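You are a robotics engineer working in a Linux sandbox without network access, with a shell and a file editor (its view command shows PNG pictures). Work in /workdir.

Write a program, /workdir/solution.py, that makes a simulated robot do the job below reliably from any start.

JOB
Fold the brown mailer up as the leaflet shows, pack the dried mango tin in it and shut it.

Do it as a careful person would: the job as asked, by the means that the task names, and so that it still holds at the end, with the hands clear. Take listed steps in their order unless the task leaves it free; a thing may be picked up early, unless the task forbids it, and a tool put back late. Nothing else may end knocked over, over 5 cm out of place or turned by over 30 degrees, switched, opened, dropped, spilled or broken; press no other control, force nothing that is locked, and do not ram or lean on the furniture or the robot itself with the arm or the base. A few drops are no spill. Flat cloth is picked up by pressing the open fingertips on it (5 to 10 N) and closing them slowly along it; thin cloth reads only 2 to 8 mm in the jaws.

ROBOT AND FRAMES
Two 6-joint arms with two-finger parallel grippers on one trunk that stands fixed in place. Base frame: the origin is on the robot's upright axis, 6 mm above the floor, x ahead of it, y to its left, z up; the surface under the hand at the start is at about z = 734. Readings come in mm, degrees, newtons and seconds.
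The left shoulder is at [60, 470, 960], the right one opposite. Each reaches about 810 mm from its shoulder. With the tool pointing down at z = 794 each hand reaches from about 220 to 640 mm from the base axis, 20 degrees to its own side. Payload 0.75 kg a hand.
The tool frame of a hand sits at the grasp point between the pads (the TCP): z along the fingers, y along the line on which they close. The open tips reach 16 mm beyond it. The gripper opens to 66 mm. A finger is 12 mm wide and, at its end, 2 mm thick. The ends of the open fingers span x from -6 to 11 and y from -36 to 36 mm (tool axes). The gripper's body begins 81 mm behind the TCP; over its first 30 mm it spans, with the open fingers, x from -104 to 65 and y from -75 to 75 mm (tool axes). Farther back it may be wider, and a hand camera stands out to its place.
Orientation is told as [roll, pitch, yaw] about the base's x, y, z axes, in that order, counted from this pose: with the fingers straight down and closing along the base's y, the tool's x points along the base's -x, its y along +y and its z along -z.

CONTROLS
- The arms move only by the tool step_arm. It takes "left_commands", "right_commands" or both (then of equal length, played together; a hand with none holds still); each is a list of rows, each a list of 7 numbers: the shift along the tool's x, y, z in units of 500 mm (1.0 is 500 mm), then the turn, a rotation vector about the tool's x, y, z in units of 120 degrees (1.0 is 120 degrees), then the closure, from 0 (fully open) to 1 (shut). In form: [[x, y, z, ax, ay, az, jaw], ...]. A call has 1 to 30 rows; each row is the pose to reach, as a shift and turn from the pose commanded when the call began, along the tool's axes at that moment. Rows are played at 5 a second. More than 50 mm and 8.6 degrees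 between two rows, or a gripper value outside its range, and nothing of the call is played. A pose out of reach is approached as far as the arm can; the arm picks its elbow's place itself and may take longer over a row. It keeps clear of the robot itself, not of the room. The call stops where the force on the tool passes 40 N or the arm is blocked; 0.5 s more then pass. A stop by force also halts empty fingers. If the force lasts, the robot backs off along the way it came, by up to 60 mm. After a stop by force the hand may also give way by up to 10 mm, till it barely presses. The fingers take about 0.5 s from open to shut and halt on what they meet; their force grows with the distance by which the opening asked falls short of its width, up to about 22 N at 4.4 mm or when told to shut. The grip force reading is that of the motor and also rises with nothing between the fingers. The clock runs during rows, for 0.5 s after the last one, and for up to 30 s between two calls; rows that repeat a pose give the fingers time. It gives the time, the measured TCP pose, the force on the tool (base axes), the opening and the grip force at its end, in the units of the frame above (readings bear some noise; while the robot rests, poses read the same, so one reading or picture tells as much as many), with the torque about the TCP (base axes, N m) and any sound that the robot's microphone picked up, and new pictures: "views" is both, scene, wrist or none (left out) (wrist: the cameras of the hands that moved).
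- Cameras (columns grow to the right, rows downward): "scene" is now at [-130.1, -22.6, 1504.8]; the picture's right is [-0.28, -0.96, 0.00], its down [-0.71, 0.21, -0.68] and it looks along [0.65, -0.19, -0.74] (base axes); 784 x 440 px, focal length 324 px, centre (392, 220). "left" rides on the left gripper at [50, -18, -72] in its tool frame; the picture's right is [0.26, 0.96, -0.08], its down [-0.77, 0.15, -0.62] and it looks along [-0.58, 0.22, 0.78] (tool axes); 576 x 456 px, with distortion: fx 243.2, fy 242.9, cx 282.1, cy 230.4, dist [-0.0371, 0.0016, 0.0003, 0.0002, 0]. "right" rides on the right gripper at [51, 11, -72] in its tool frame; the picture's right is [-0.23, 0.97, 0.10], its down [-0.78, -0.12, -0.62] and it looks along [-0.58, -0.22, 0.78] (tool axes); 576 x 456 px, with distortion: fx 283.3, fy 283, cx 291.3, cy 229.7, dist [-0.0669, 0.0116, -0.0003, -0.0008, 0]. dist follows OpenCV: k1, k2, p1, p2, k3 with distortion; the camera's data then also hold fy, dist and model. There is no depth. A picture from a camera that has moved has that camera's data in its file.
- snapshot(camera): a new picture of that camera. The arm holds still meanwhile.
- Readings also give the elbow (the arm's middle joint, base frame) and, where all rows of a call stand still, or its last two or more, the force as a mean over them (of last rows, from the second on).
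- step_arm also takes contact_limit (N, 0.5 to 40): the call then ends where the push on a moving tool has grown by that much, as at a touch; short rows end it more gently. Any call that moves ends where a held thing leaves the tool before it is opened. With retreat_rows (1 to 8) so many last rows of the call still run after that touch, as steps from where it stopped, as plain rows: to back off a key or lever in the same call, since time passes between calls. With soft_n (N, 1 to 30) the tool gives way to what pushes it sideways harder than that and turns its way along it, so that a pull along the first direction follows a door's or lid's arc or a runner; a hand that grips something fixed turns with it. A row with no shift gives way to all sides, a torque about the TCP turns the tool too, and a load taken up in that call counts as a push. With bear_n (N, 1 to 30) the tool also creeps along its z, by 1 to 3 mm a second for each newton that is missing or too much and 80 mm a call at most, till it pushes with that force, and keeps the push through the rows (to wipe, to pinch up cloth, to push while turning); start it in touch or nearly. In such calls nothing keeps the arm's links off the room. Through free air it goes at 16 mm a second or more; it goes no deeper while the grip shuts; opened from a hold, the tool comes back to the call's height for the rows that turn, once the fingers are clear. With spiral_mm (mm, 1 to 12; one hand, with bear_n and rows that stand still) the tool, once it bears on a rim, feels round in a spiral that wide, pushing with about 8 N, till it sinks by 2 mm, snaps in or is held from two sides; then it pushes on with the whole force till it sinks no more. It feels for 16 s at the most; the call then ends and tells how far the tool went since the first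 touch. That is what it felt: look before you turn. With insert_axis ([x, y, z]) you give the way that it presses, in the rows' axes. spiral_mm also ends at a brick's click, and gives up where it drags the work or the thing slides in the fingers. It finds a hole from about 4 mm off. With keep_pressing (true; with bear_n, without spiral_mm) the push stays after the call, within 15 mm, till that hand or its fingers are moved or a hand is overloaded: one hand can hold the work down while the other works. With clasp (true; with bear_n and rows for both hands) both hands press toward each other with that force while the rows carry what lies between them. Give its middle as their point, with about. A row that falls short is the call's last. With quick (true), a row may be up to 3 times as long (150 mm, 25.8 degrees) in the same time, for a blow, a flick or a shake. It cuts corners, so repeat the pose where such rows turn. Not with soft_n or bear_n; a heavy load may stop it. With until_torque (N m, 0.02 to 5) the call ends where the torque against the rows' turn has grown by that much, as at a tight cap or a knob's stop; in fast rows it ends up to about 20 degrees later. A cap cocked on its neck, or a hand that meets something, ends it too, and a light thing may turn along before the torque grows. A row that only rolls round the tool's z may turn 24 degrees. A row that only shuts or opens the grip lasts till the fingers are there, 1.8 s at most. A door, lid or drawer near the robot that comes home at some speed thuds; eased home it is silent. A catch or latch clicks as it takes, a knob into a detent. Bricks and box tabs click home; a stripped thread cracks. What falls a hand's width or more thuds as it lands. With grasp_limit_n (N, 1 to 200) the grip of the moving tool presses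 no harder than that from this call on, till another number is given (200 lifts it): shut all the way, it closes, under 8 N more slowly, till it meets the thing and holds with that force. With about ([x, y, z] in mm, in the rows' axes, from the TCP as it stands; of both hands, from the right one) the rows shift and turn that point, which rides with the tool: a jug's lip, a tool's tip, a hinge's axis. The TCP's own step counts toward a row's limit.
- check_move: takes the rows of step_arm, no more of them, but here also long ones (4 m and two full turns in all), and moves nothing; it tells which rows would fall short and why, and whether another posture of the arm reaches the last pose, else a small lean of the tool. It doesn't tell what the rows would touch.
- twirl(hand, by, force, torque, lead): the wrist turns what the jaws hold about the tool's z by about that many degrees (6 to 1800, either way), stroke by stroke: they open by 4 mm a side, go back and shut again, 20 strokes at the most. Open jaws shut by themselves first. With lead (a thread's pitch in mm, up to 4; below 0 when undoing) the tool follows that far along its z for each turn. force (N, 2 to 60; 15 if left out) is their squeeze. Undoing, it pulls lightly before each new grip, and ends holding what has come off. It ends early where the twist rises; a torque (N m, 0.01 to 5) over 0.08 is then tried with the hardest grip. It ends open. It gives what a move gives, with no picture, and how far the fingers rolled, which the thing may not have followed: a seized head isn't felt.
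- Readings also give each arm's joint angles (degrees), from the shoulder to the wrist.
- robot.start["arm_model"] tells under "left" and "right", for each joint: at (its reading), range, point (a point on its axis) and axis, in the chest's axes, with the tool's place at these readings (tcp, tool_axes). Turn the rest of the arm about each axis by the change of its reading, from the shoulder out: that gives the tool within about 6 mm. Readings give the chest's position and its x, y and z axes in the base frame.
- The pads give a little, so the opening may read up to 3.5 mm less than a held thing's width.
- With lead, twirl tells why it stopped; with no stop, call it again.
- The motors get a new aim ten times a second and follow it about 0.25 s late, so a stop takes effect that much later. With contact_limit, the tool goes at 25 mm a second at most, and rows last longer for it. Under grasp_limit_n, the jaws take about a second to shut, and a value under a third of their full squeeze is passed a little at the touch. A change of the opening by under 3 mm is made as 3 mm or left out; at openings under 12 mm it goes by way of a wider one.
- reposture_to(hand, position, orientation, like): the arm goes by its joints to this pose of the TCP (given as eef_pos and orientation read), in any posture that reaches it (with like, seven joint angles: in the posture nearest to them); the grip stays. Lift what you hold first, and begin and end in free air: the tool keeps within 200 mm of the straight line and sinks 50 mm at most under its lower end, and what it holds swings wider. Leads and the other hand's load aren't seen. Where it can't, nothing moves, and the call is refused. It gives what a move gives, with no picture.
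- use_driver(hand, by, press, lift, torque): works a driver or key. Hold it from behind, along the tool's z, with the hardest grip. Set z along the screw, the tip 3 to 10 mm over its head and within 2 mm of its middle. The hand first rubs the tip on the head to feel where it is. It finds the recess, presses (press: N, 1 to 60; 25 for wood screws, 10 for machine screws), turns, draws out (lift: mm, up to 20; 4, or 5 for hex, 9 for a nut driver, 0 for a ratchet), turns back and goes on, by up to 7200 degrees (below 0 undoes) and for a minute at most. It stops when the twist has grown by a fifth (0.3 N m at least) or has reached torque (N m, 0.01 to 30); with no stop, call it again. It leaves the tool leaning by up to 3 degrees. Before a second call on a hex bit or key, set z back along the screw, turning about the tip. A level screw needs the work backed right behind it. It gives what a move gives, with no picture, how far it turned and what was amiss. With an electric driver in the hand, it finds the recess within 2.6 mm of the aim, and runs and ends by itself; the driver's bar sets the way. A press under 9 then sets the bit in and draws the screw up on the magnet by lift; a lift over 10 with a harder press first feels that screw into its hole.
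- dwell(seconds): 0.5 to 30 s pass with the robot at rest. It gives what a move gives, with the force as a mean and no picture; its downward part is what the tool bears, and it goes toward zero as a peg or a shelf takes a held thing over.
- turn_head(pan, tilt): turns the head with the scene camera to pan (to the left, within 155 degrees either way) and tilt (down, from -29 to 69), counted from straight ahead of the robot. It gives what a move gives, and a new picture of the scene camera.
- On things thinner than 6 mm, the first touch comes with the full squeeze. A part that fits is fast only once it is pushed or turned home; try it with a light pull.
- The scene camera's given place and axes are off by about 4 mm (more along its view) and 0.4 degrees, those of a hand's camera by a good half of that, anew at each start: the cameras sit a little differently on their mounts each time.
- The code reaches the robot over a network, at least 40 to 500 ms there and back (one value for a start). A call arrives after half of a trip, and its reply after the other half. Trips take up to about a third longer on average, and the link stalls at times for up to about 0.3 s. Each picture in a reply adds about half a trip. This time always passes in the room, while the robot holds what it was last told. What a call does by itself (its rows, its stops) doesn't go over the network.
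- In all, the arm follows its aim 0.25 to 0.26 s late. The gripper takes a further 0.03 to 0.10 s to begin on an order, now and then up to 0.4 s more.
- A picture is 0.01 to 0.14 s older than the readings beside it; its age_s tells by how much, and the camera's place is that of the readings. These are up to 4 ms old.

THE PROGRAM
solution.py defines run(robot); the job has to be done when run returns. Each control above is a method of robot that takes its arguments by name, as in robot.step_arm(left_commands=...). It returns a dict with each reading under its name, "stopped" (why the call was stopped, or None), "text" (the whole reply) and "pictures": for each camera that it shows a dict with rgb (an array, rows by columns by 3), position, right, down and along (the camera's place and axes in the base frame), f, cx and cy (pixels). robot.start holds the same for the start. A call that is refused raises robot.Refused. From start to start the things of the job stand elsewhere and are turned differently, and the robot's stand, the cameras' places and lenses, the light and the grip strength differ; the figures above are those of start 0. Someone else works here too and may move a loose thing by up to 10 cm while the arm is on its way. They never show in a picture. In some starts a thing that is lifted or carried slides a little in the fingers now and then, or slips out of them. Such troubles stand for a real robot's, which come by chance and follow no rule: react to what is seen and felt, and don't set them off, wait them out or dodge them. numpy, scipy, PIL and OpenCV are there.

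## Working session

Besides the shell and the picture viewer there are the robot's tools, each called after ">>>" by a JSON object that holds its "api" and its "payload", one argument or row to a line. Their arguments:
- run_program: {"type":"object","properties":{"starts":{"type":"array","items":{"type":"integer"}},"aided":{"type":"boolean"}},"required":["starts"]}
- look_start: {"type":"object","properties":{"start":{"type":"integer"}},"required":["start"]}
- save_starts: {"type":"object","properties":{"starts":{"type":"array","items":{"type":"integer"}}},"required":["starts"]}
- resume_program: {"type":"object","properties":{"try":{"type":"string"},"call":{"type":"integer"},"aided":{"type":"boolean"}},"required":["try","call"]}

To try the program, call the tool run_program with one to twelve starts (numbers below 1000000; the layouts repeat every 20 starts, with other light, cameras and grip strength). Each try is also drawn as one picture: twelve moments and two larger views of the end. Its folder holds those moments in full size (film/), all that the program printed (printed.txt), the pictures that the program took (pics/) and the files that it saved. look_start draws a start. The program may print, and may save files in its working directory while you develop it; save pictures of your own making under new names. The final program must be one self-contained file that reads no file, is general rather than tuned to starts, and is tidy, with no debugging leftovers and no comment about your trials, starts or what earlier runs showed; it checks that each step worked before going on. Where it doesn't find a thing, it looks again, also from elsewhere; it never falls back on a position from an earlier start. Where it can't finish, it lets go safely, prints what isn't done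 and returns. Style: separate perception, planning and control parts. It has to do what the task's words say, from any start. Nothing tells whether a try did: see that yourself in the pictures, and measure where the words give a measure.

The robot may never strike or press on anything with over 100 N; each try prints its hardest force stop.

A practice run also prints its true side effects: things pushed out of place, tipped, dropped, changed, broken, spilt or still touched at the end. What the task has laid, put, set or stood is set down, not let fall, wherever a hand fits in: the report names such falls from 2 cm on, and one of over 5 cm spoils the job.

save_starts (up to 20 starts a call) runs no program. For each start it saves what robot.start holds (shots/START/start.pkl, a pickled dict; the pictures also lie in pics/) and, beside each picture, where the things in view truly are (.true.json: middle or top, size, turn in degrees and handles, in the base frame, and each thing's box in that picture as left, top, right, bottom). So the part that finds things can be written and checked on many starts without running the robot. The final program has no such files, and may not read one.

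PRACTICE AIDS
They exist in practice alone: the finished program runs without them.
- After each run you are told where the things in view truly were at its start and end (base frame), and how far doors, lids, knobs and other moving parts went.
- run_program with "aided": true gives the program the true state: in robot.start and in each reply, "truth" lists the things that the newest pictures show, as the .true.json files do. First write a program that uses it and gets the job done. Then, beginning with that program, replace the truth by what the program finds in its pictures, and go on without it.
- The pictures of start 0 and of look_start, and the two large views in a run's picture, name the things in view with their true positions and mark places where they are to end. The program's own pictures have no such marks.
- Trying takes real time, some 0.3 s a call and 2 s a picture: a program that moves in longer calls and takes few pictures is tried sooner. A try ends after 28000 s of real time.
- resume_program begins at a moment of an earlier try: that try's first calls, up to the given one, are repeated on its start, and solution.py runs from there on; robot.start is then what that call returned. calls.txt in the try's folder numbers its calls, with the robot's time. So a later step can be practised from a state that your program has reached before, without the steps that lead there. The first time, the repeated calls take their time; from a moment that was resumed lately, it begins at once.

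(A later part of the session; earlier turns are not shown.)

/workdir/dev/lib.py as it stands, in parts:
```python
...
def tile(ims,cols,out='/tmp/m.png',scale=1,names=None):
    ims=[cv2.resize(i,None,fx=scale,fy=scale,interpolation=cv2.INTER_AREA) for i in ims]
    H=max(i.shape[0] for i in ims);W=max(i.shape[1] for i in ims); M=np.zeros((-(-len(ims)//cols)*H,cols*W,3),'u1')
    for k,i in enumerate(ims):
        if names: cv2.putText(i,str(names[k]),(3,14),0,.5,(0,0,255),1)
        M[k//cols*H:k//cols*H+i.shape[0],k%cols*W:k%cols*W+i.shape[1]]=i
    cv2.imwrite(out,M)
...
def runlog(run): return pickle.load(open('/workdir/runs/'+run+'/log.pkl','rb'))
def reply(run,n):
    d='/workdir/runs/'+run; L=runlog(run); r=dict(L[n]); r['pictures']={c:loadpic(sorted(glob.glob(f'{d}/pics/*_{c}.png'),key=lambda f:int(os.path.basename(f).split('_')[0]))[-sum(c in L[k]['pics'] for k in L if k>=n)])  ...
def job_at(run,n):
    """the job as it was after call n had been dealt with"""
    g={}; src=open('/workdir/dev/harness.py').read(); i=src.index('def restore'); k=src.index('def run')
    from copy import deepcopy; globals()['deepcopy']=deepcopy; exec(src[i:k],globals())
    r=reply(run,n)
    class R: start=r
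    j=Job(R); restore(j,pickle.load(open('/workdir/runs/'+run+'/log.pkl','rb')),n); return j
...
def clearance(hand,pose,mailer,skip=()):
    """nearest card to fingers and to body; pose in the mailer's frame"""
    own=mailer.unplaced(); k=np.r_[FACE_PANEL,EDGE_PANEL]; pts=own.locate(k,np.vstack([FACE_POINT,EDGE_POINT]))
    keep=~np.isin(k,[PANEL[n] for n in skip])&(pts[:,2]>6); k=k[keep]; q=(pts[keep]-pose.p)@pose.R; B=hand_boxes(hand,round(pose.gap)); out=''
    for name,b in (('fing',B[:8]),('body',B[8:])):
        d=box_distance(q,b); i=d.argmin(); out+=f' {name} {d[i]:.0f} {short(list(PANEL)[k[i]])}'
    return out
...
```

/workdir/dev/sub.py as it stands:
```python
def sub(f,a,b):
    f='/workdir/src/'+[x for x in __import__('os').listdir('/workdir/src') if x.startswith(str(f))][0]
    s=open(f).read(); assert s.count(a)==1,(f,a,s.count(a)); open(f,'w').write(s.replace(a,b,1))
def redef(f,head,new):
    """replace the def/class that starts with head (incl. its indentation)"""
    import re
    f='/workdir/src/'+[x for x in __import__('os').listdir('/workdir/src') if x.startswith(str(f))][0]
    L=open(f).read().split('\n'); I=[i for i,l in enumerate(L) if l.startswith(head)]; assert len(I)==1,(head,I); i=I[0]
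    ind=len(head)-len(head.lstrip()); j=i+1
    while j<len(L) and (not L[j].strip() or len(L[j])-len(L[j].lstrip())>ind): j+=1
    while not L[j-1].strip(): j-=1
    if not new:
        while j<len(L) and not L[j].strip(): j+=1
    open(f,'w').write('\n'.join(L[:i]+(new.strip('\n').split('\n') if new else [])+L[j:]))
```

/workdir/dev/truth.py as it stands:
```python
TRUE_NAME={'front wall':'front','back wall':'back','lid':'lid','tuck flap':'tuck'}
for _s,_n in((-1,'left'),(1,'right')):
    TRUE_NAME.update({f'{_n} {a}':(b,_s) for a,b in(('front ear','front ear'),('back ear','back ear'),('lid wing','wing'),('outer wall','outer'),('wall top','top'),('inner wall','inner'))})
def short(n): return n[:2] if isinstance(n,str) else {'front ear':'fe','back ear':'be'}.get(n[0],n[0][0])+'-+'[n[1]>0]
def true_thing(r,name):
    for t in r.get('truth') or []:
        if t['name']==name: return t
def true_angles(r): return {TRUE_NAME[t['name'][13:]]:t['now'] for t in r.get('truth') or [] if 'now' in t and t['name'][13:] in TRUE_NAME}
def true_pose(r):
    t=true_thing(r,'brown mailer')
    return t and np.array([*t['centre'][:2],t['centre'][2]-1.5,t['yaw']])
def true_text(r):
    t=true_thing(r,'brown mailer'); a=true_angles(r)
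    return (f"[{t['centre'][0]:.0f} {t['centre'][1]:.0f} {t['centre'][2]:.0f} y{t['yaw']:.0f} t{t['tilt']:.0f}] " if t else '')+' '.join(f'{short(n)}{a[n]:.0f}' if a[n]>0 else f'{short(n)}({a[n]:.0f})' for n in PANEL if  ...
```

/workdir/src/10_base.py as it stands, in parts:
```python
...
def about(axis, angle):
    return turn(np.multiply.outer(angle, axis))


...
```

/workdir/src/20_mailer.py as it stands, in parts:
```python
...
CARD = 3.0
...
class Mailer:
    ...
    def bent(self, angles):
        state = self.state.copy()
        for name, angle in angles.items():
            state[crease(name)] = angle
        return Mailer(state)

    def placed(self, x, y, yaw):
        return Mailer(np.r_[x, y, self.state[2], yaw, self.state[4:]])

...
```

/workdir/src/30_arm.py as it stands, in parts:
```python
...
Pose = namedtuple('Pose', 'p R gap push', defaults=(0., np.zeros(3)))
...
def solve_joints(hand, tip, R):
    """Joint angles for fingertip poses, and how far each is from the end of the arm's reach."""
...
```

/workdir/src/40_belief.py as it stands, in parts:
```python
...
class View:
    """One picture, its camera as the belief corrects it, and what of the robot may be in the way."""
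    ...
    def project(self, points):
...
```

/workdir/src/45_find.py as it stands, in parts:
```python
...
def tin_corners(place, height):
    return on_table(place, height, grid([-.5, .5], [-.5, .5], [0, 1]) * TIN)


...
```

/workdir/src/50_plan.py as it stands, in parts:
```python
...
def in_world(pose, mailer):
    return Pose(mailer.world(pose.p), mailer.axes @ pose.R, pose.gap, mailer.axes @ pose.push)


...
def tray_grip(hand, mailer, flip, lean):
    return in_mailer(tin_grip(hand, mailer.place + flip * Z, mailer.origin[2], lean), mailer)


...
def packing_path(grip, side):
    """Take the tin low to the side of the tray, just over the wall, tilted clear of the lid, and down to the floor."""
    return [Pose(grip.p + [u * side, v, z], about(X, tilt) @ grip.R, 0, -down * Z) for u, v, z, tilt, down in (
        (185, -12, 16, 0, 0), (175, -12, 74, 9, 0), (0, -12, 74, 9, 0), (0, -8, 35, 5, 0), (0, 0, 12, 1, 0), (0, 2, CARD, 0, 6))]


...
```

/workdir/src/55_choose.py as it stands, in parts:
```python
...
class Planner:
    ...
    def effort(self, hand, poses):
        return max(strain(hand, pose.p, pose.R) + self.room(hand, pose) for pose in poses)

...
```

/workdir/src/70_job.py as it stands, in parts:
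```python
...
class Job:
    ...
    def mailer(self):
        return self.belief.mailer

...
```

```bash
cd /workdir && for s in 37; do echo == $s; cut -c1-170 runs/109_start$s/printed.txt | grep -v "=>" | head -24; done; for s in 77 40; do echo == $s; grep -n "Trying\|^   !.*\(stopp\|reach\)" runs/109_start$s/printed.txt | cut -c1-170;  cut -c1-130 runs/109_start$s/printed.txt | grep -v "=>" | sed -n '/pack the tin/,$p' | head -30; done
```

```text
== 37
STEP #3 6s put the tin aside
Trying to put the tin aside: out of reach of the right arm.
#12 35s look q0.86 [357 97 731 y-75]  | [355 99 731 y-75 t0] 
STEP #12 35s find the tin
#15 40s look q0.87 [357 97 731 y-75]  | [355 99 731 y-75 t0] 
STEP #15 40s put the tin aside
Trying to put the tin aside: out of reach of the right arm.
#24 67s look q0.86 [357 97 731 y-75]  | [355 99 731 y-75 t0] 
STEP #24 67s find the tin
#27 72s look q0.86 [357 97 731 y-75]  | [355 99 731 y-75 t0] 
STEP #27 72s put the tin aside
Trying to put the tin aside: out of reach of the right arm.
#36 98s look q0.86 [357 97 731 y-75]  | [355 99 731 y-75 t0] 
STEP #36 98s find the tin
#39 103s look q0.86 [357 97 731 y-75]  | [355 99 731 y-75 t0] 
STEP #39 103s put the tin aside
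Trying to put the tin aside: out of reach of the right arm.
#48 130s look q0.87 [357 97 731 y-75]  | [355 99 731 y-75 t0] 
STEP #48 130s find the tin
#51 135s look q0.87 [357 97 731 y-75]  | [355 99 731 y-75 t0] 
STEP #51 135s put the tin aside
Trying to put the tin aside: out of reach of the right arm.
#60 162s look q0.86 [357 97 731 y-75]  | [355 99 731 y-75 t0] 
STEP #60 162s find the tin
== 77
2:   ! 14 stopped in row 2 (left hand): the arm was blocked; the commanded pose is now the measured one
3:Trying to put the tin aside: the move was stopped in row 2 (left hand): the arm was blocked; the commanded pose is now the measured one.
10:   ! 30 stopped in row 2 (left hand): the arm was blocked; the commanded pose is now the measured one
11:Trying to put the tin aside: the move was stopped in row 2 (left hand): the arm was blocked; the commanded pose is now the measured one.
125:Trying to pack the tin: out of reach of the left arm.
133:   ! 347 stopped in row 27 (right hand): the force on the tool passed its limit at 44 N (the readings are from after the stop); the commanded pose is now the measured
134:Trying to pack the tin: the move was stopped in row 27 (right hand): the force on the tool passed its limit at 44 N (the readings are from after the stop); the comman
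145:Trying to pack the tin: an arm does not arrive.
149:Trying to pack the tin: the tin has been moved.
158:Trying to pack the tin: out of reach of the left arm.
178:Trying to pack the tin: the tin is not to be seen.
186:Trying to pack the tin: the mailer is not where it should be.
STEP #315 949s pack the tin
#326 983s look q0.58 [408 -99 738 y-88] fr90 ba90 li(-6) tu58 fe-90 be-90 w-78 o-90 t-90 i-90 fe+90 be+90 w+82 o+90 t+90 i+90 | [4
Trying to pack the tin: out of reach of the left arm.
#333 999s look q0.76 [409 -98 738 y-89] fr90 ba90 tu57 fe-90 be-90 w-78 o-90 t-90 i-90 fe+90 be+90 w+80 o+90 t+90 i+90 | [411 -93 
STEP #333 999s find the tin
#336 1005s look q0.79 [409 -98 738 y-89] fr90 ba90 tu58 fe-90 be-90 w-78 o-90 t-90 i-90 fe+90 be+90 w+79 o+90 t+90 i+90 | [411 -93
STEP #336 1005s pack the tin
#346 1031s look q0.76 [432 -219 738 y-97] fr90 ba90 tu58 fe-90 be-90 w-78 o-90 t-90 i-90 fe+90 be+90 w+79 o+90 t+90 i+90 | [435 -2
   ! 347 stopped in row 27 (right hand): the force on the tool passed its limit at 44 N (the readings are from after the stop); th
Trying to pack the tin: the move was stopped in row 27 (right hand): the force on the tool passed its limit at 44 N (the readings 
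#354 1059s look q0.79 [458 -228 738 y-100] fr90 ba89 tu57 fe-90 be-90 w-77 o-90 t-90 i-90 fe+90 be+90 w+79 o+90 t+90 i+90 | [460 -
STEP #354 1059s find the tin
#357 1065s look q0.79 [458 -228 738 y-100] fr90 ba89 li(-2) tu59 fe-90 be-90 w-77 o-90 t-90 i-90 fe+90 be+90 w+78 o+90 t+90 i+90 |
STEP #357 1065s pack the tin
STEP #357 1065s make room to pack the tin
#360 1074s look q0.80 [458 -228 738 y-100] fr90 ba89 li(-3) tu59 fe-90 be-90 w-77 o-90 t-90 i-90 fe+90 be+90 w+78 o+90 t+90 i+90 |
#366 1094s look q0.76 [349 62 738 y-112] fr90 ba90 li(-3) tu60 fe-90 be-90 w-78 o-90 t-90 i-90 fe+90 be+90 w+78 o+90 t+90 i+90 | [
Trying to pack the tin: an arm does not arrive.
#373 1108s look q0.82 [348 70 738 y-111] fr90 ba91 li2 tu61 fe-90 be-90 w-79 o-90 t-90 i-90 fe+90 be+90 w+80 o+90 t+90 i+90 | [349
STEP #373 1108s pack the tin
Trying to pack the tin: the tin has been moved.
#379 1124s look q0.83 [349 71 738 y-110] fr90 ba90 li3 tu61 fe-90 be-90 w-79 o-90 t-90 i-90 fe+90 be+90 w+79 o+90 t+90 i+90 | [350
STEP #379 1124s pack the tin
STEP #379 1124s make room to pack the tin
#381 1130s look q0.83 [350 61 738 y-110] fr90 ba90 li3 tu61 fe-90 be-90 w-78 o-90 t-90 i-90 fe+90 be+90 w+79 o+90 t+90 i+90 | [352
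#386 1144s look q0.68 [393 -1 738 y-91] fr90 ba89 li(-2) tu62 fe-90 be-90 w-77 o-90 t-90 i-90 fe+90 be+90 w+79 o+90 t+90 i+90 | [3
#393 1161s look q0.52 [403 -77 738 y-99] fr90 ba89 li(-2) tu61 fe-90 be-90 w-78 o-90 t-90 i-90 fe+90 be+90 w+79 o+90 t+90 i+90 | [
Trying to pack the tin: out of reach of the left arm.
#400 1178s look q0.78 [406 -72 738 y-102] fr90 ba91 tu74 fe-90 be-90 w-72 o-90 t-90 i-90 fe+90 be+90 w+80 o+90 t+90 i+90 | [408 -6
STEP #400 1178s find the tin
== 40
2:Trying to put the tin aside: the tin is not to be seen.
104:Trying to pack the tin: the tin is not in the fingers.
108:Trying to find the tin: the tin is not to be seen.
112:Trying to find the tin: the tin is not to be seen.
116:Trying to find the tin: the tin is not to be seen.
120:Trying to find the tin: the tin is not to be seen.
124:Trying to find the tin: the tin is not to be seen.
128:Trying to find the tin: the tin is not to be seen.
STEP #248 775s pack the tin
Trying to pack the tin: the tin is not in the fingers.
#258 803s look q0.64 [389 2 744 y-89] fr90 ba90 li(-17) tu52 fe-90 be-90 w-83 o-90 t-90 i-90 fe+90 be+90 w+90 o+90 t+90 i+90 | [39
STEP #258 803s find the tin
Trying to find the tin: the tin is not to be seen.
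#275 839s look q0.64 [389 3 745 y-89] fr90 ba90 li(-17) tu53 fe-90 be-90 w-83 o-90 t-90 i-90 fe+90 be+90 w+90 o+90 t+90 i+90 | [39
STEP #275 839s find the tin
Trying to find the tin: the tin is not to be seen.
#292 877s look q0.66 [390 3 745 y-89] fr90 ba90 li(-17) tu53 fe-90 be-90 w-84 o-90 t-90 i-90 fe+90 be+90 w+91 o+90 t+90 i+90 | [39
STEP #292 877s find the tin
Trying to find the tin: the tin is not to be seen.
#309 911s look q0.64 [389 3 745 y-89] fr90 ba90 li(-17) tu53 fe-90 be-90 w-83 o-90 t-90 i-90 fe+90 be+90 w+91 o+90 t+90 i+90 | [39
STEP #309 911s find the tin
Trying to find the tin: the tin is not to be seen.
#326 948s look q0.66 [390 3 745 y-89] fr90 ba90 li(-17) tu52 fe-90 be-90 w-83 o-90 t-90 i-90 fe+90 be+90 w+90 o+90 t+90 i+90 | [39
STEP #326 948s find the tin
Trying to find the tin: the tin is not to be seen.
#343 982s look q0.65 [390 3 745 y-89] fr90 ba90 li(-17) tu53 fe-90 be-90 w-82 o-90 t-90 i-90 fe+90 be+90 w+90 o+90 t+90 i+90 | [39
STEP #343 982s find the tin
Trying to find the tin: the tin is not to be seen.
#360 1019s look q0.66 [390 3 745 y-89] fr90 ba90 li(-17) tu53 fe-90 be-90 w-83 o-90 t-90 i-90 fe+90 be+90 w+90 o+90 t+90 i+90 | [3

STEP END ['find the tin', 'pack the tin', 'shut the lid']
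                                                                                                                                  
```

```bash
cd /workdir && cat dev/tr.py; python3 dev/tr.py 109_start77 left 315 328; sed -n 118,124p runs/109_start77/printed.txt | cut -c1-260; ls runs/109_start77/pics | sed -n '1,3p'
```

```text
# tr.py run hand a b : lower/outer fingertip in the mailer's frame, per call
exec(open('/workdir/dev/lib.py').read())
run,h=sys.argv[1],sys.argv[2]; L=runlog(run)
for n in range(int(sys.argv[3]),int(sys.argv[4])+1):
    r=L[n]; B=Belief(); B.x=r['state'][0]['x']; m=B.mailer; p,R=B.true_pose(h,read_joints(r,h)); d=r['state'][1][h]; pa,Ra=B.true_pose(h,d['q'])
    print(n,len(r.get('call',(0,{}))[1].get(h+'_commands',[])),'tip',m.local(p+SIDE[h]*R[:,1]*r[h+'_width']/2).round(1),'aim',m.local(pa+SIDE[h]*Ra[:,1]*d['gap']/2).round(1),'F',(np.array(r[h+'_wrist_force'])@m.axes).round(),'q5 %.0f'%read_joints(r,h)[4],true_text(r))
315 1 tip [-192.5   16.6  176.7] aim [-193.1   17.3  172.6] F [ 3.  6. -2.] q5 55 [398 14 741 y-85 t0] fr90 li(-5) tu57 w-76 o-90 t-92 i-88 fe+90 be+90 w+78 o+90 t+93 i+86
316 21 tip [-503.   180.3   51. ] aim [-503.   180.3   51. ] F [ 0. -7.  2.] q5 63 [398 14 741 y-85 t0] fr90 ba89 li(-5) tu57 w-76 t-92 fe+90 be+90 w+78 o+90 t+93 i+86
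317 1 tip [-503.5  185.4   61.6] aim [-505.2  184.4   60. ] F [ 0.  1. -4.] q5 63 [398 14 741 y-85 t0] fr90 ba89 li(-5) tu57 w-76 t-92 fe+90 be+90 w+78 o+90 t+93 i+86
318 1 tip [-504.   185.7   62.4] aim [-505.3  184.5   60. ] F [-0.  2. -4.] q5 63 [398 14 741 y-85 t0] fr90 ba89 li(-5) tu57 w-76 t-92 i-88 w+78 o+90 t+93 i+86
319 1 tip [-493.1  176.9   52.1] aim [-494.2  177.6   50. ] F [ 0.  8. -2.] q5 60 [398 14 741 y-85 t0] fr90 ba89 li(-5) tu57 w-76 t-92 i-88 w+78 o+90 t+93 i+86
320 1 tip [-493.1  176.4   51.6] aim [-494.2  177.6   50. ] F [ 0.  9. -2.] q5 60 [398 14 741 y-85 t0] fr90 ba89 li(-5) tu57 w-76 t-92 i-88 w+78 o+90 t+93 i+86
321 1 tip [-493.1  178.3   51.7] aim [-495.   179.1   50. ] F [ 1. -7.  0.] q5 60 [398 14 741 y-85 t0] fr90 ba89 li(-5) tu57 w-76 t-92 i-88 w+78 o+90 t+93 i+86
322 5 tip [-493.2  178.7   11.2] aim [-495.   179.1   10. ] F [-0.  1.  2.] q5 56 [398 14 741 y-85 t0] fr90 ba89 li(-5) tu57 w-76 t-92 i-88 w+78 o+90 t+93 i+86
323 6 tip [-487.7  181.8   10.3] aim [-466.3  195.4   10. ] F [-0. -4.  7.] q5 56 [398 14 741 y-85 t0] fr90 ba89 li(-5) tu57 w-76 t-92 i-88 w+78 o+90 t+93 i+86
324 30 tip [-100.4   12.8   82.7] aim [-97.2 -12.   84. ] F [-7. -3.  0.] q5 56 [400 -33 741 y-84 t0] fr90 ba90 tu57 w-83 t-92 i-88 w+78 o+90 t+93 i+86
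325 5 tip [-4.4 15.2 77.7] aim [ -0. -12.  84.] F [-8. -3. -1.] q5 70 [410 -92 741 y-88 t0] fr90 ba90 li2 tu57 w-87 t-92 i-88 w+78 o+90 t+93 i+86
326 1 tip [-111.9    6.6   78. ] aim [-107.4  -20.    83.8] F [-3. -2. -0.] q5 70 [411 -93 741 y-88 t0] fr90 ba90 li2 tu57 fe-90 w-87 o-90 t-92 i-88 fe+90 w+78 o+90 t+93
327 11 tip [-188.3   15.1   20. ] aim [-185.  -12.   26.] F [-6. -5.  0.] q5 59 [411 -94 741 y-88 t0] li3 tu57 fe-90 w-77 o-90 t-92 i-88 fe+90 be+90 w+78 o+90 t+93 i+86
328 3 tip [-188.    15.1   10.6] aim [-185.  -12.   10.] F [-5. -4. 20.] q5 58 [411 -94 741 y-88 t0] li3 tu57 fe-90 w-77 o-90 t-92 i-88 fe+90 be+90 w+78 o+90 t+93 i+86
STEP #301 906s fold the right wing
#304 922s look q0.83 [392 6 738 y-84] fr90 ba90 li(-7) tu59 fe-90 be-90 w-78 o-90 t-90 i-90 fe+90 be+90 w+75 o+90 t+90 i+90 | [394 11 741 y-84 t0] fr89 ba89 li(-5) tu58 fe-90 w-76 t-92 i-88 w+73 o+90 t+93 i+86
#308 929s look q0.88 [392 6 738 y-84] fr90 ba90 li(-12) tu58 fe-90 be-90 w-78 o-90 t-90 i-90 fe+90 be+90 w+75 o+90 t+90 i+90 | [394 11 741 y-84 t0] fr89 ba89 li(-10) tu58 fe-90 be-90 w-76 o-90 t-92 i-88 w+73 o+90 t+93 i+86
#315 949s look q0.77 [396 9 738 y-85] fr90 ba90 li(-7) tu58 fe-90 be-90 w-78 o-90 t-90 i-90 fe+90 be+90 w+82 o+90 t+90 i+90 | [398 14 741 y-85 t0] fr90 li(-5) tu57 w-76 o-90 t-92 i-88 fe+90 be+90 w+78 o+90 t+93 i+86
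  => [398 14 741 y-85 t0] fr90 li(-5) tu57 w-76 o-90 t-92 i-88 fe+90 be+90 w+78 o+90 t+93 i+86 
STEP #315 949s pack the tin
#326 983s look q0.58 [408 -99 738 y-88] fr90 ba90 li(-6) tu58 fe-90 be-90 w-78 o-90 t-90 i-90 fe+90 be+90 w+82 o+90 t+90 i+90 | [411 -93 741 y-88 t0] fr90 ba90 li2 tu57 fe-90 w-87 o-90 t-92 i-88 fe+90 w+78 o+90 t+93
000_left.json
000_left.png
000_right.json
```

```bash
cd /workdir && cat > dev/show.py <<'E'
exec(open('/workdir/dev/lib.py').read())
run=sys.argv[1]; ims=[]
for n in map(int,sys.argv[2:]):
    r=reply(run,n)
    for c in ('scene','left','right'):
        im=r['pictures'][c]['rgb'][...,::-1].copy()
        ims.append(im[:,104:680].copy() if c=='scene' else im[::-1,::-1].copy())
tile(ims,3,scale=.8)
E
python3 dev/show.py 109_start77 326 346
```

```text
(no output)
```

View /tmp/m.png

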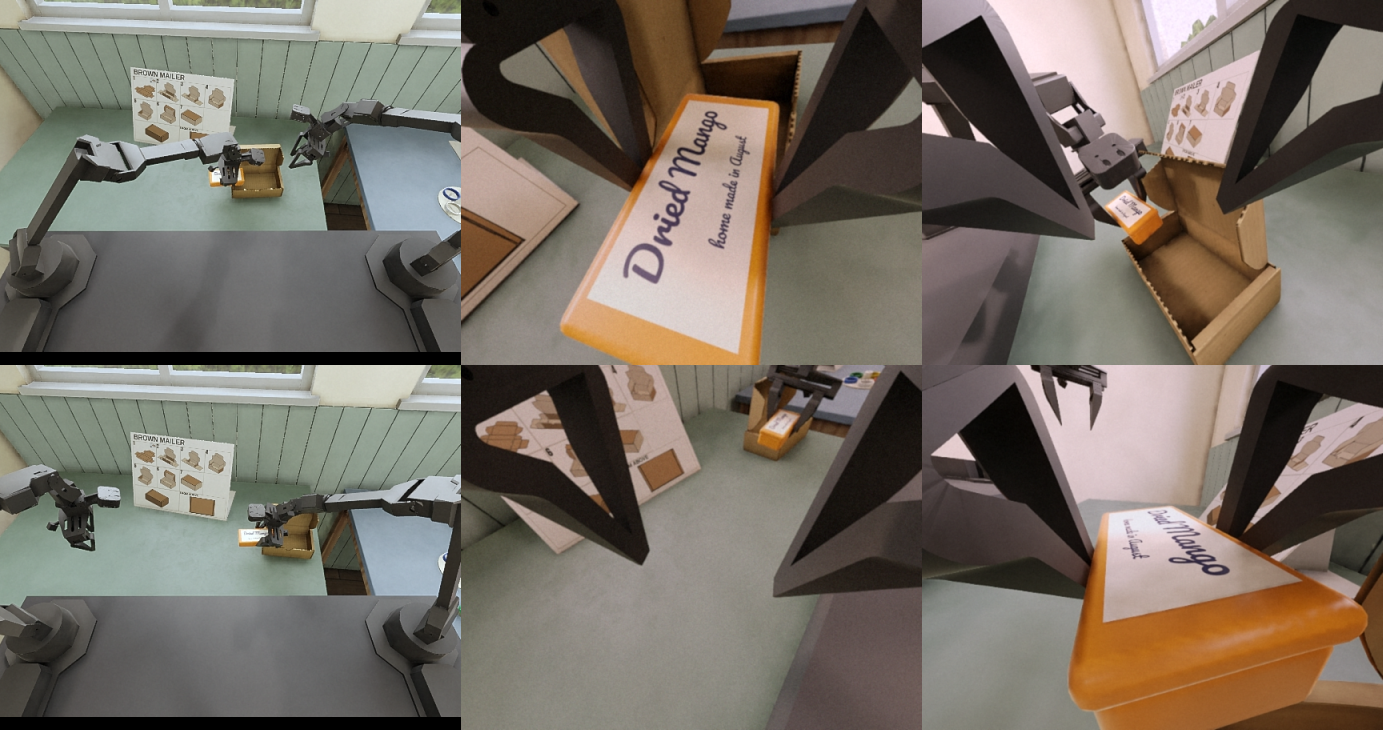

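```bash
cd /workdir && cat src/30_arm.py | sed -n 55,92p; cat > /tmp/a.py <<'E'
exec(open('/workdir/dev/lib.py').read())
j=job_at('109_start77',315); m=j.mailer
for lid in (-13,-5,0):
  m=m.bent({'lid':lid})
  for lean in (0,20):
    g=tray_grip('left',m,180,lean)
    print('lid',lid,'lean',lean,g.R.round(1).tolist())
    for u,v,z,t in ((175,-12,74,9),(100,-12,74,9),(100,-40,74,9),(50,-40,74,9),(0,-40,74,9),(0,-12,74,9),(0,-10,55,7),(0,-8,35,5),(0,0,12,1),(0,2,3,0)):
        p=Pose(g.p+[-u,v,z],about(X,t)@g.R,55)
        print('   ',u,v,z,t,clearance('left',p,m))
E
python3 /tmp/a.py
```

```text
@lru_cache(maxsize=512)
def hand_boxes(hand, gap):
    """Boxes round a hand, as low and high corners from its fingertips: fingers first, camera last."""
    slices = [(-8, 8, 9, -16, 0), (-15, 12, 16, -32, -16), (-22, 18, 22, -50, -32), (-30, 26, 25, -96, -50)]
    boxes = [[(x0, min(s * gap / 2, s * (gap / 2 + thick)), z0), (x1, max(s * gap / 2, s * (gap / 2 + thick)), z1)]
             for x0, x1, thick, z0, z1 in slices for s in (-1, 1)]
    eye = -15 * SIDE[hand]
    boxes += [[(-26, -76, -128), (24, 76, -94)], [(-44, -22, -165), (22, 22, -96)],
              [(-32, -32, -250), (30, 32, -160)], [(-108, -23, -158), (-44, 23, -102)],
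              [(24, eye - 20, -118), (66, eye + 20, -82)]]
    return np.array(boxes, float)


@lru_cache(maxsize=512)
def hand_points(hand, gap):
    """Points on the outside of a hand, from its fingertips: 32 on the fingers, then the body."""
    rings = [(-5, 5, 2, 0), (-13, 10, 11, -22), (-21, 17, 22, -47), (-30, 26, 25, -73)]
    fingers = [(x, s * (gap / 2 + y), z)
               for x0, x1, thick, z in rings for s in (-1, 1) for x in (x0, x1) for y in (0, thick)]
    body = [grid(*(np.linspace(a, b, int((b - a) / 30) + 2) for a, b in zip(*box)))
            for box in hand_boxes(hand, gap)[8:]]
    return np.vstack([fingers] + body)


def box_distance(points, boxes):
    """The distance from each point to the nearest box; below zero inside."""
    beyond = np.maximum(boxes[:, 0] - points[..., None, :], points[..., None, :] - boxes[:, 1])
    return (norm(np.maximum(beyond, 0), axis=-1) + np.minimum(beyond.max(-1), 0)).min(-1)


def box_hides(eye, points, boxes):
    """Whether any box lies between the eye and each point."""
    way = (points - eye)[:, None, None] + 1e-9
    cuts = (boxes - eye) / way
    return (np.maximum(cuts.min(2).max(-1), 0) < np.minimum(cuts.max(2).min(-1), 1)).any(1)


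lid -13 lean 0 [[-1.0, -0.0, 0.0], [-0.0, 1.0, 0.0], [0.0, 0.0, -1.0]]
    175 -12 74 9  fing 56 w- body 55 tu
    100 -12 74 9  fing -2 w- body 8 tu
    100 -40 74 9  fing 25 w- body 33 tu
    50 -40 74 9  fing 26 fr body 28 tu
    0 -40 74 9  fing 26 fr body 28 tu
    0 -12 74 9  fing 24 fr body 1 tu
    0 -10 55 7  fing 12 fr body -2 tu
    0 -8 35 5  fing 4 fr body 7 tu
    0 0 12 1  fing 6 fr body -1 li
    0 2 3 0  fing 5 li body -6 li
lid -13 lean 20 [[-0.9, -0.0, 0.3], [-0.0, 1.0, -0.0], [-0.3, -0.0, -0.9]]
    175 -12 74 9  fing 71 w- body 78 tu
    100 -12 74 9  fing 0 w- body 34 tu
    100 -40 74 9  fing 26 w- body 49 tu
    50 -40 74 9  fing 24 fr body 29 tu
    0 -40 74 9  fing 26 fr body 28 tu
    0 -12 74 9  fing 24 fr body 1 tu
    0 -10 55 7  fing 13 fr body -2 tu
    0 -8 35 5  fing 4 fr body 5 tu
    0 0 12 1  fing 5 fr body -4 li
    0 2 3 0  fing 2 ba body -7 li
lid -5 lean 0 [[-1.0, -0.0, 0.0], [-0.0, 1.0, 0.0], [0.0, 0.0, -1.0]]
    175 -12 74 9  fing 56 w- body 36 tu
    100 -12 74 9  fing -8 w- body 3 tu
    100 -40 74 9  fing 16 w- body 15 tu
    50 -40 74 9  fing 22 w- body 9 tu
    0 -40 74 9  fing 26 fr body 9 tu
    0 -12 74 9  fing 6 tu body -6 tu
    0 -10 55 7  fing 12 fr body -13 tu
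    0 -8 35 5  fing 4 fr body -1 tu
    0 0 12 1  fing 6 fr body -10 li
    0 2 3 0  fing 3 li body -14 li
lid -5 lean 20 [[-0.9, -0.0, 0.3], [-0.0, 1.0, -0.0], [-0.3, -0.0, -0.9]]
    175 -12 74 9  fing 72 w- body 65 tu
    100 -12 74 9  fing -1 w- body 32 tu
    100 -40 74 9  fing 18 w- body 38 tu
    50 -40 74 9  fing 15 w- body 9 tu
    0 -40 74 9  fing 26 fr body 9 tu
    0 -12 74 9  fing 5 tu body -15 tu
    0 -10 55 7  fing 13 fr body -11 tu
    0 -8 35 5  fing 4 fr body -2 tu
    0 0 12 1  fing 5 fr body -11 li
    0 2 3 0  fing 2 ba body -16 li
lid 0 lean 0 [[-1.0, -0.0, 0.0], [-0.0, 1.0, 0.0], [0.0, 0.0, -1.0]]
    175 -12 74 9  fing 56 w- body 25 tu
    100 -12 74 9  fing -6 w- body 4 tu
    100 -40 74 9  fing 11 w- body 8 tu
    50 -40 74 9  fing 17 w- body -1 tu
    0 -40 74 9  fing 20 tu body -1 tu
    0 -12 74 9  fing 2 tu body -5 tu
    0 -10 55 7  fing 12 tu body -16 tu
    0 -8 35 5  fing 4 fr body -9 tu
    0 0 12 1  fing 5 li body -12 li
    0 2 3 0  fing 2 li body -16 tu
lid 0 lean 20 [[-0.9, -0.0, 0.3], [-0.0, 1.0, -0.0], [-0.3, -0.0, -0.9]]
    175 -12 74 9  fing 72 w- body 60 tu
    100 -12 74 9  fing -2 w- body 32 tu
    100 -40 74 9  fing 11 w- body 35 tu
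    50 -40 74 9  fing 9 w- body 2 tu
    0 -40 74 9  fing 20 tu body -3 tu
    0 -12 74 9  fing -0 tu body -14 tu
    0 -10 55 7  fing 10 tu body -15 tu
    0 -8 35 5  fing 4 fr body -6 tu
    0 0 12 1  fing 5 li body -15 li
    0 2 3 0  fing 2 ba body -17 tu
```

```bash
cd /workdir && cat > /tmp/a.py <<'E'
exec(open('/workdir/dev/lib.py').read())
j=job_at('109_start77',315); m=j.mailer.placed(365,0,-90)
for lid in (-5,):
  m=m.bent({'lid':lid})
  for lean in (-20,0,20,30):
    g=tray_grip('left',m,180,lean)
    print('lid',lid,'lean',lean)
    for u,v,z,t in ((185,-40,16,0),(175,-40,74,14),(100,-40,74,14),(50,-40,74,14),(0,-40,74,14),(0,-12,72,14),(0,-10,55,12),(0,-6,35,9),(0,0,12,2)):
        p=Pose(g.p+[-u,v,z],about(X,t)@g.R,55); w=in_world(p,m)
        print('   ',u,v,z,t,clearance('left',p,m),round(j.plan.effort('left',[w])),solve_joints('left',w.p,w.R)[0].round())
E
python3 /tmp/a.py; python3 dev/tr.py 109_start40 right 248 256 | cut -c1-110; sed -n 1,12p runs/109_start40/printed.txt | cut -c1-150
```

```text
lid -5 lean -20
    185 -40 16 0  fing 40 w- body 29 fr 0 [ 54.  36.  97. -13.  64. -29.]
    175 -40 74 14  fing 46 w- body 49 w- 0 [ 60.  27. 101. -24.  66. -15.]
    100 -40 74 14  fing 19 w- body 17 tu 0 [ 64.  37.  81. -21.  75. -15.]
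    50 -40 74 14  fing 21 fr body 17 tu 0 [ 66.  46.  65. -20.  83. -16.]
    0 -40 74 14  fing 23 fr body 17 tu 0 [ 68.  59.  40. -20.  95. -19.]
    0 -12 72 14  fing 14 tu body -10 tu 66 [ 66.  64.  30. -21.  99. -23.]
    0 -10 55 12  fing 10 fr body -9 tu 191 [ 65.  67.  26. -19. 100. -24.]
    0 -6 35 9  fing 4 fr body -2 tu 1056 [ 64.  77.  11. -17. 106. -27.]
    0 0 12 2  fing 3 fr body -9 li 1891 [ 61.  79.  11. -12. 107. -30.]
lid -5 lean 0
    185 -40 16 0  fing 67 w- body 38 w- 0 [ 47.  27. 111.  -0.  42. -43.]
    175 -40 74 14  fing 61 w- body 73 tu 0 [ 55.  17. 115. -17.  41. -23.]
    100 -40 74 14  fing 20 w- body 24 tu 0 [ 60.  26.  99. -16.  49. -20.]
    50 -40 74 14  fing 23 fr body 18 tu 0 [ 63.  33.  87. -15.  55. -18.]
    0 -40 74 14  fing 24 fr body 18 tu 0 [ 66.  41.  72. -14.  62. -18.]
    0 -12 72 14  fing 14 tu body -3 tu 0 [ 63.  44.  67. -14.  63. -21.]
    0 -10 55 12  fing 12 fr body -12 tu 0 [ 62.  46.  66. -12.  63. -23.]
    0 -6 35 9  fing 5 fr body -2 tu 0 [ 61.  49.  64.  -9.  63. -26.]
    0 0 12 2  fing 6 fr body -8 li 0 [ 58.  55.  57.  -2.  68. -31.]
lid -5 lean 20
    185 -40 16 0  fing 81 o- body 50 w- 0 [ 39.  23. 122.  36.  27. -82.]
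    175 -40 74 14  fing 76 w- body 96 tu 0 [ 47.  11. 128.  13.  18. -57.]
    100 -40 74 14  fing 22 w- body 44 tu 0 [ 55.  19. 114.   2.  23. -40.]
    50 -40 74 14  fing 20 w- body 19 tu 0 [ 59.  25. 104.  -2.  27. -32.]
    0 -40 74 14  fing 23 fr body 17 tu 0 [ 62.  31.  92.  -4.  32. -28.]
    0 -12 72 14  fing 14 tu body -10 tu 0 [ 59.  34.  88.  -2.  34. -32.]
    0 -10 55 12  fing 11 fr body -10 tu 0 [ 58.  36.  87.   2.  33. -35.]
    0 -6 35 9  fing 5 fr body -2 tu 0 [ 56.  39.  85.   7.  34. -40.]
    0 0 12 2  fing 4 fr body -9 li 0 [ 54.  44.  80.  16.  40. -48.]
lid -5 lean 30
    185 -40 16 0  fing 82 o- body 68 w- 0 [  35.   23.  127.   65.   27. -114.]
    175 -40 74 14  fing 78 o- body 112 tu 8 [  42.   10.  133.   63.   15. -111.]
    100 -40 74 14  fing 22 w- body 56 tu 20 [ 51.  17. 121.  41.  13. -80.]
    50 -40 74 14  fing 17 w- body 22 tu 8 [ 56.  23. 111.  25.  15. -60.]
    0 -40 74 14  fing 24 fr body 17 tu 0 [ 59.  29. 100.  13.  19. -46.]
    0 -12 72 14  fing 13 tu body -10 tu 0 [ 56.  31.  96.  17.  21. -51.]
    0 -10 55 12  fing 9 fr body -5 tu 0 [ 55.  34.  95.  22.  21. -56.]
    0 -6 35 9  fing 2 fr body 0 tu 0 [ 54.  37.  93.  28.  23. -62.]
    0 0 12 2  fing 3 fr body -11 li 0 [ 51.  42.  88.  36.  30. -68.]
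248 1 tip [197.2   2.5 172.2] aim [198.2   1.6 171.5] F [-3.  6. -3.] q5 53 [394 7 745 y-89 t0] tu51 fe-90 be-
249 11 tip [381.3 122.6  54.8] aim [385.6 124.5  60. ] F [ 1. -7.  1.] q5 58 [394 7 745 y-89 t0] fr90 ba89 li(
250 1 tip [381.6 122.7  55.1] aim [385.6 124.6  60.2] F [ 2. -7.  0.] q5 58 [394 7 745 y-89 t0] fr90 ba89 li(-
251 1 tip [376.4 117.4  45.2] aim [381.  119.4  50. ] F [-0.  1.  2.] q5 56 [394 7 745 y-89 t0] fr90 ba89 li(-
252 1 tip [376.5 117.1  44.8] aim [381.  119.4  50. ] F [0. 1. 3.] q5 56 [394 7 745 y-89 t0] fr90 ba89 li(-15)
253 1 tip [375.9 116.3  43.1] aim [380.3 119.3  50. ] F [ 1. -3.  2.] q5 56 [394 7 745 y-89 t0] fr90 ba89 li(-
254 6 tip [375.4 115.8   4. ] aim [380.3 119.3  10. ] F [ 1. -2.  2.] q5 51 [394 7 745 y-89 t0] fr90 ba89 li(-
255 6 tip [360.6 109.9   3.4] aim [349.7 106.9  10. ] F [ 1. -3.  5.] q5 51 [394 7 745 y-89 t0] fr90 ba89 li(-
256 10 tip [371.7 114.5  63.8] aim [376.4 116.6  68.1] F [-1.  2. -4.] q5 59 [394 7 745 y-89 t0] fr90 ba89 li(
STEP #3 6s put the tin aside
Trying to put the tin aside: the tin is not to be seen.
#10 28s look q0.90 [364 125 745 y48]  | [366 130 745 y48 t0] 
  => [366 130 745 y48 t0]  
STEP #10 28s find the tin
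#13 32s look q0.89 [364 125 745 y48]  | [366 130 745 y48 t0] 
  => [366 130 745 y48 t0]  
STEP #13 32s put the tin aside
#26 61s look q0.90 [364 125 745 y48]  | [366 130 745 y48 t0] 
  => [366 130 745 y48 t0]  
STEP #26 61s lay the blank straight
#28 67s look q0.80 [364 126 745 y48]  | [366 130 745 y48 t0] 
```

```bash
cd /workdir && cat > /tmp/e.py <<'E'
exec(open('/workdir/dev/sub.py').read())
redef(50,'def packing_path','''def packing_path(grip, side):
    """Take the tin low to the side of the tray, just over the wall, tilted clear of the lid and its wing, and down to the floor."""
    return [Pose(grip.p + [u * side, v, z], about(X, tilt) @ grip.R, 0, -down * Z) for u, v, z, tilt, down in (
        (185, -38, 16, 0, 0), (175, -38, 74, 13, 0), (20, -38, 74, 13, 0), (0, -12, 72, 13, 0), (0, -6, 35, 8, 0),
        (0, 0, 12, 2, 0), (0, 2, CARD, 0, 6))]
''')
E
python3 /tmp/e.py; cat > /tmp/a.py <<'E'
exec(open('/workdir/dev/lib.py').read())
L=runlog('109_start40')
for n in list(range(3,27))+list(range(247,259)):
    r=L[n]; t=true_thing(r,'dried mango tin'); print(n,r['pics'],t and (np.round(t['centre']),round(t['yaw']),t['tilt']),r['state'][0]['tin'],r['right_width'])
E
python3 /tmp/a.py
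```

```text
3 ['scene', 'right', 'left'] (array([ 428., -286.,  760.]), -156, 0) [ 433.2  -294.7    21.06] 65.9
4 [] (array([ 428., -286.,  760.]), -156, 0) [ 433.2  -294.7    21.06] 65.9
5 ['scene', 'right', 'left'] (array([ 428., -286.,  760.]), -156, 0) [ 429.   -290.     24.31] 65.9
6 [] (array([ 428., -286.,  760.]), -156, 0) [ 429.   -290.     24.31] 65.9
7 ['scene', 'right', 'left'] (array([ 428., -286.,  760.]), -156, 0) None 65.9
8 [] (array([ 428., -286.,  760.]), -156, 0) None 65.9
9 [] (array([ 428., -286.,  760.]), -156, 0) None 65.9
10 ['scene', 'right', 'left'] (array([ 428., -286.,  760.]), -156, 0) None 65.9
11 ['scene', 'right', 'left'] (array([ 428., -286.,  760.]), -156, 0) [ 430.7 -295.8   23.4] 65.9
12 [] (array([ 428., -286.,  760.]), -156, 0) [ 430.7 -295.8   23.4] 65.9
13 ['scene', 'right', 'left'] (array([ 428., -286.,  760.]), -156, 0) [ 430.7 -295.8   23.4] 65.9
14 [] (array([ 428., -286.,  760.]), -156, 0) [ 430.7 -295.8   23.4] 65.9
15 ['scene', 'right', 'left'] (array([ 428., -286.,  760.]), -156, 0) [ 427.2  -290.8    24.31] 65.9
16 [] (array([ 428., -286.,  760.]), -156, 0) [ 427.2  -290.8    24.31] 65.9
17 ['scene', 'right', 'left'] (array([ 428., -286.,  760.]), -156, 0) [ 428.   -290.5    24.31] 65.9
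18 [] (array([ 428., -286.,  760.]), -156, 0) None 65.9
19 [] (array([ 428., -286.,  760.]), -156, 0) None 65.9
20 [] (array([ 427., -283.,  760.]), -156, 0) None 53.6
21 [] (array([ 506., -343.,  773.]), -156, 0) None 53.6
22 [] (array([ 506., -343.,  760.]), -156, 0) None 53.6
23 [] (array([ 508., -343.,  760.]), -156, 0) None 65.9
24 [] (array([ 508., -343.,  760.]), -156, 0) [ 509.  -350.    23.4] 65.9
25 [] (array([ 508., -343.,  760.]), -156, 0) [ 509.  -350.    23.4] 65.9
26 ['scene', 'right', 'left'] (array([ 508., -343.,  760.]), -156, 0) [ 509.  -350.    23.4] 65.9
247 [] (array([ 508., -343.,  760.]), -156, 0) [ 509.  -350.    23.4] 65.9
248 ['scene', 'right', 'left'] (array([ 508., -343.,  760.]), -156, 0) [ 509.  -350.    23.4] 65.9
249 [] (array([ 508., -343.,  760.]), -156, 0) [ 509.  -350.    23.4] 65.9
250 ['scene', 'right', 'left'] (array([ 508., -343.,  760.]), -156, 0) [ 503.8 -345.5   23.4] 65.9
251 [] (array([ 508., -343.,  760.]), -156, 0) [ 503.8 -345.5   23.4] 65.9
252 ['scene', 'right', 'left'] (array([ 508., -343.,  760.]), -156, 0) [ 503.7 -344.8   23.4] 65.9
253 [] (array([ 508., -343.,  760.]), -156, 0) None 65.9
254 [] (array([ 512., -350.,  771.]), -157, 88) None 65.9
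255 [] (array([ 506., -336.,  771.]), -157, 88) None 33.5
256 [] (array([ 506., -335.,  771.]), -157, 88) None 65.9
257 [] (array([ 506., -335.,  771.]), -157, 88) None 65.9
258 ['scene', 'right', 'left'] (array([ 506., -335.,  771.]), -157, 88) None 65.9
```

```bash
cd /workdir && cat > dev/tinshow.py <<'E'
exec(open('/workdir/dev/lib.py').read())
run=sys.argv[1]; ims=[]
def box(im,v,place,h,col):
    P=v.project(tin_corners(np.array(place,float),h))
    for a,b in ((0,1),(2,3),(4,5),(6,7),(0,2),(2,6),(6,4),(4,0),(1,3),(3,7),(7,5),(5,1)):
        W=tin_corners(np.array(place,float),h); Q=v.project(W[a]+(W[b]-W[a])*np.linspace(0,1,12)[:,None])
        cv2.polylines(im,[np.int32(Q.round())],False,col,1)
for n in map(int,sys.argv[2:]):
    j=job_at(run,n); r=reply(run,n); t=true_thing(r,'dried mango tin')
    for c in ('scene','left','right'):
        v=View(c,r,j.belief); im=r['pictures'][c]['rgb'][...,::-1].copy()
        box(im,v,[*t['centre'][:2],t['yaw']],j.belief.x[2],(0,200,0))
        if j.belief.tin is not None: box(im,v,j.belief.tin,j.belief.x[2],(255,0,0))
        ims.append(im[:,104:680].copy() if c=='scene' else im[::-1,::-1].copy())
tile(ims,3,scale=.8)
E
python3 dev/tinshow.py 109_start40 7 252
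```

```text
(no output)
```

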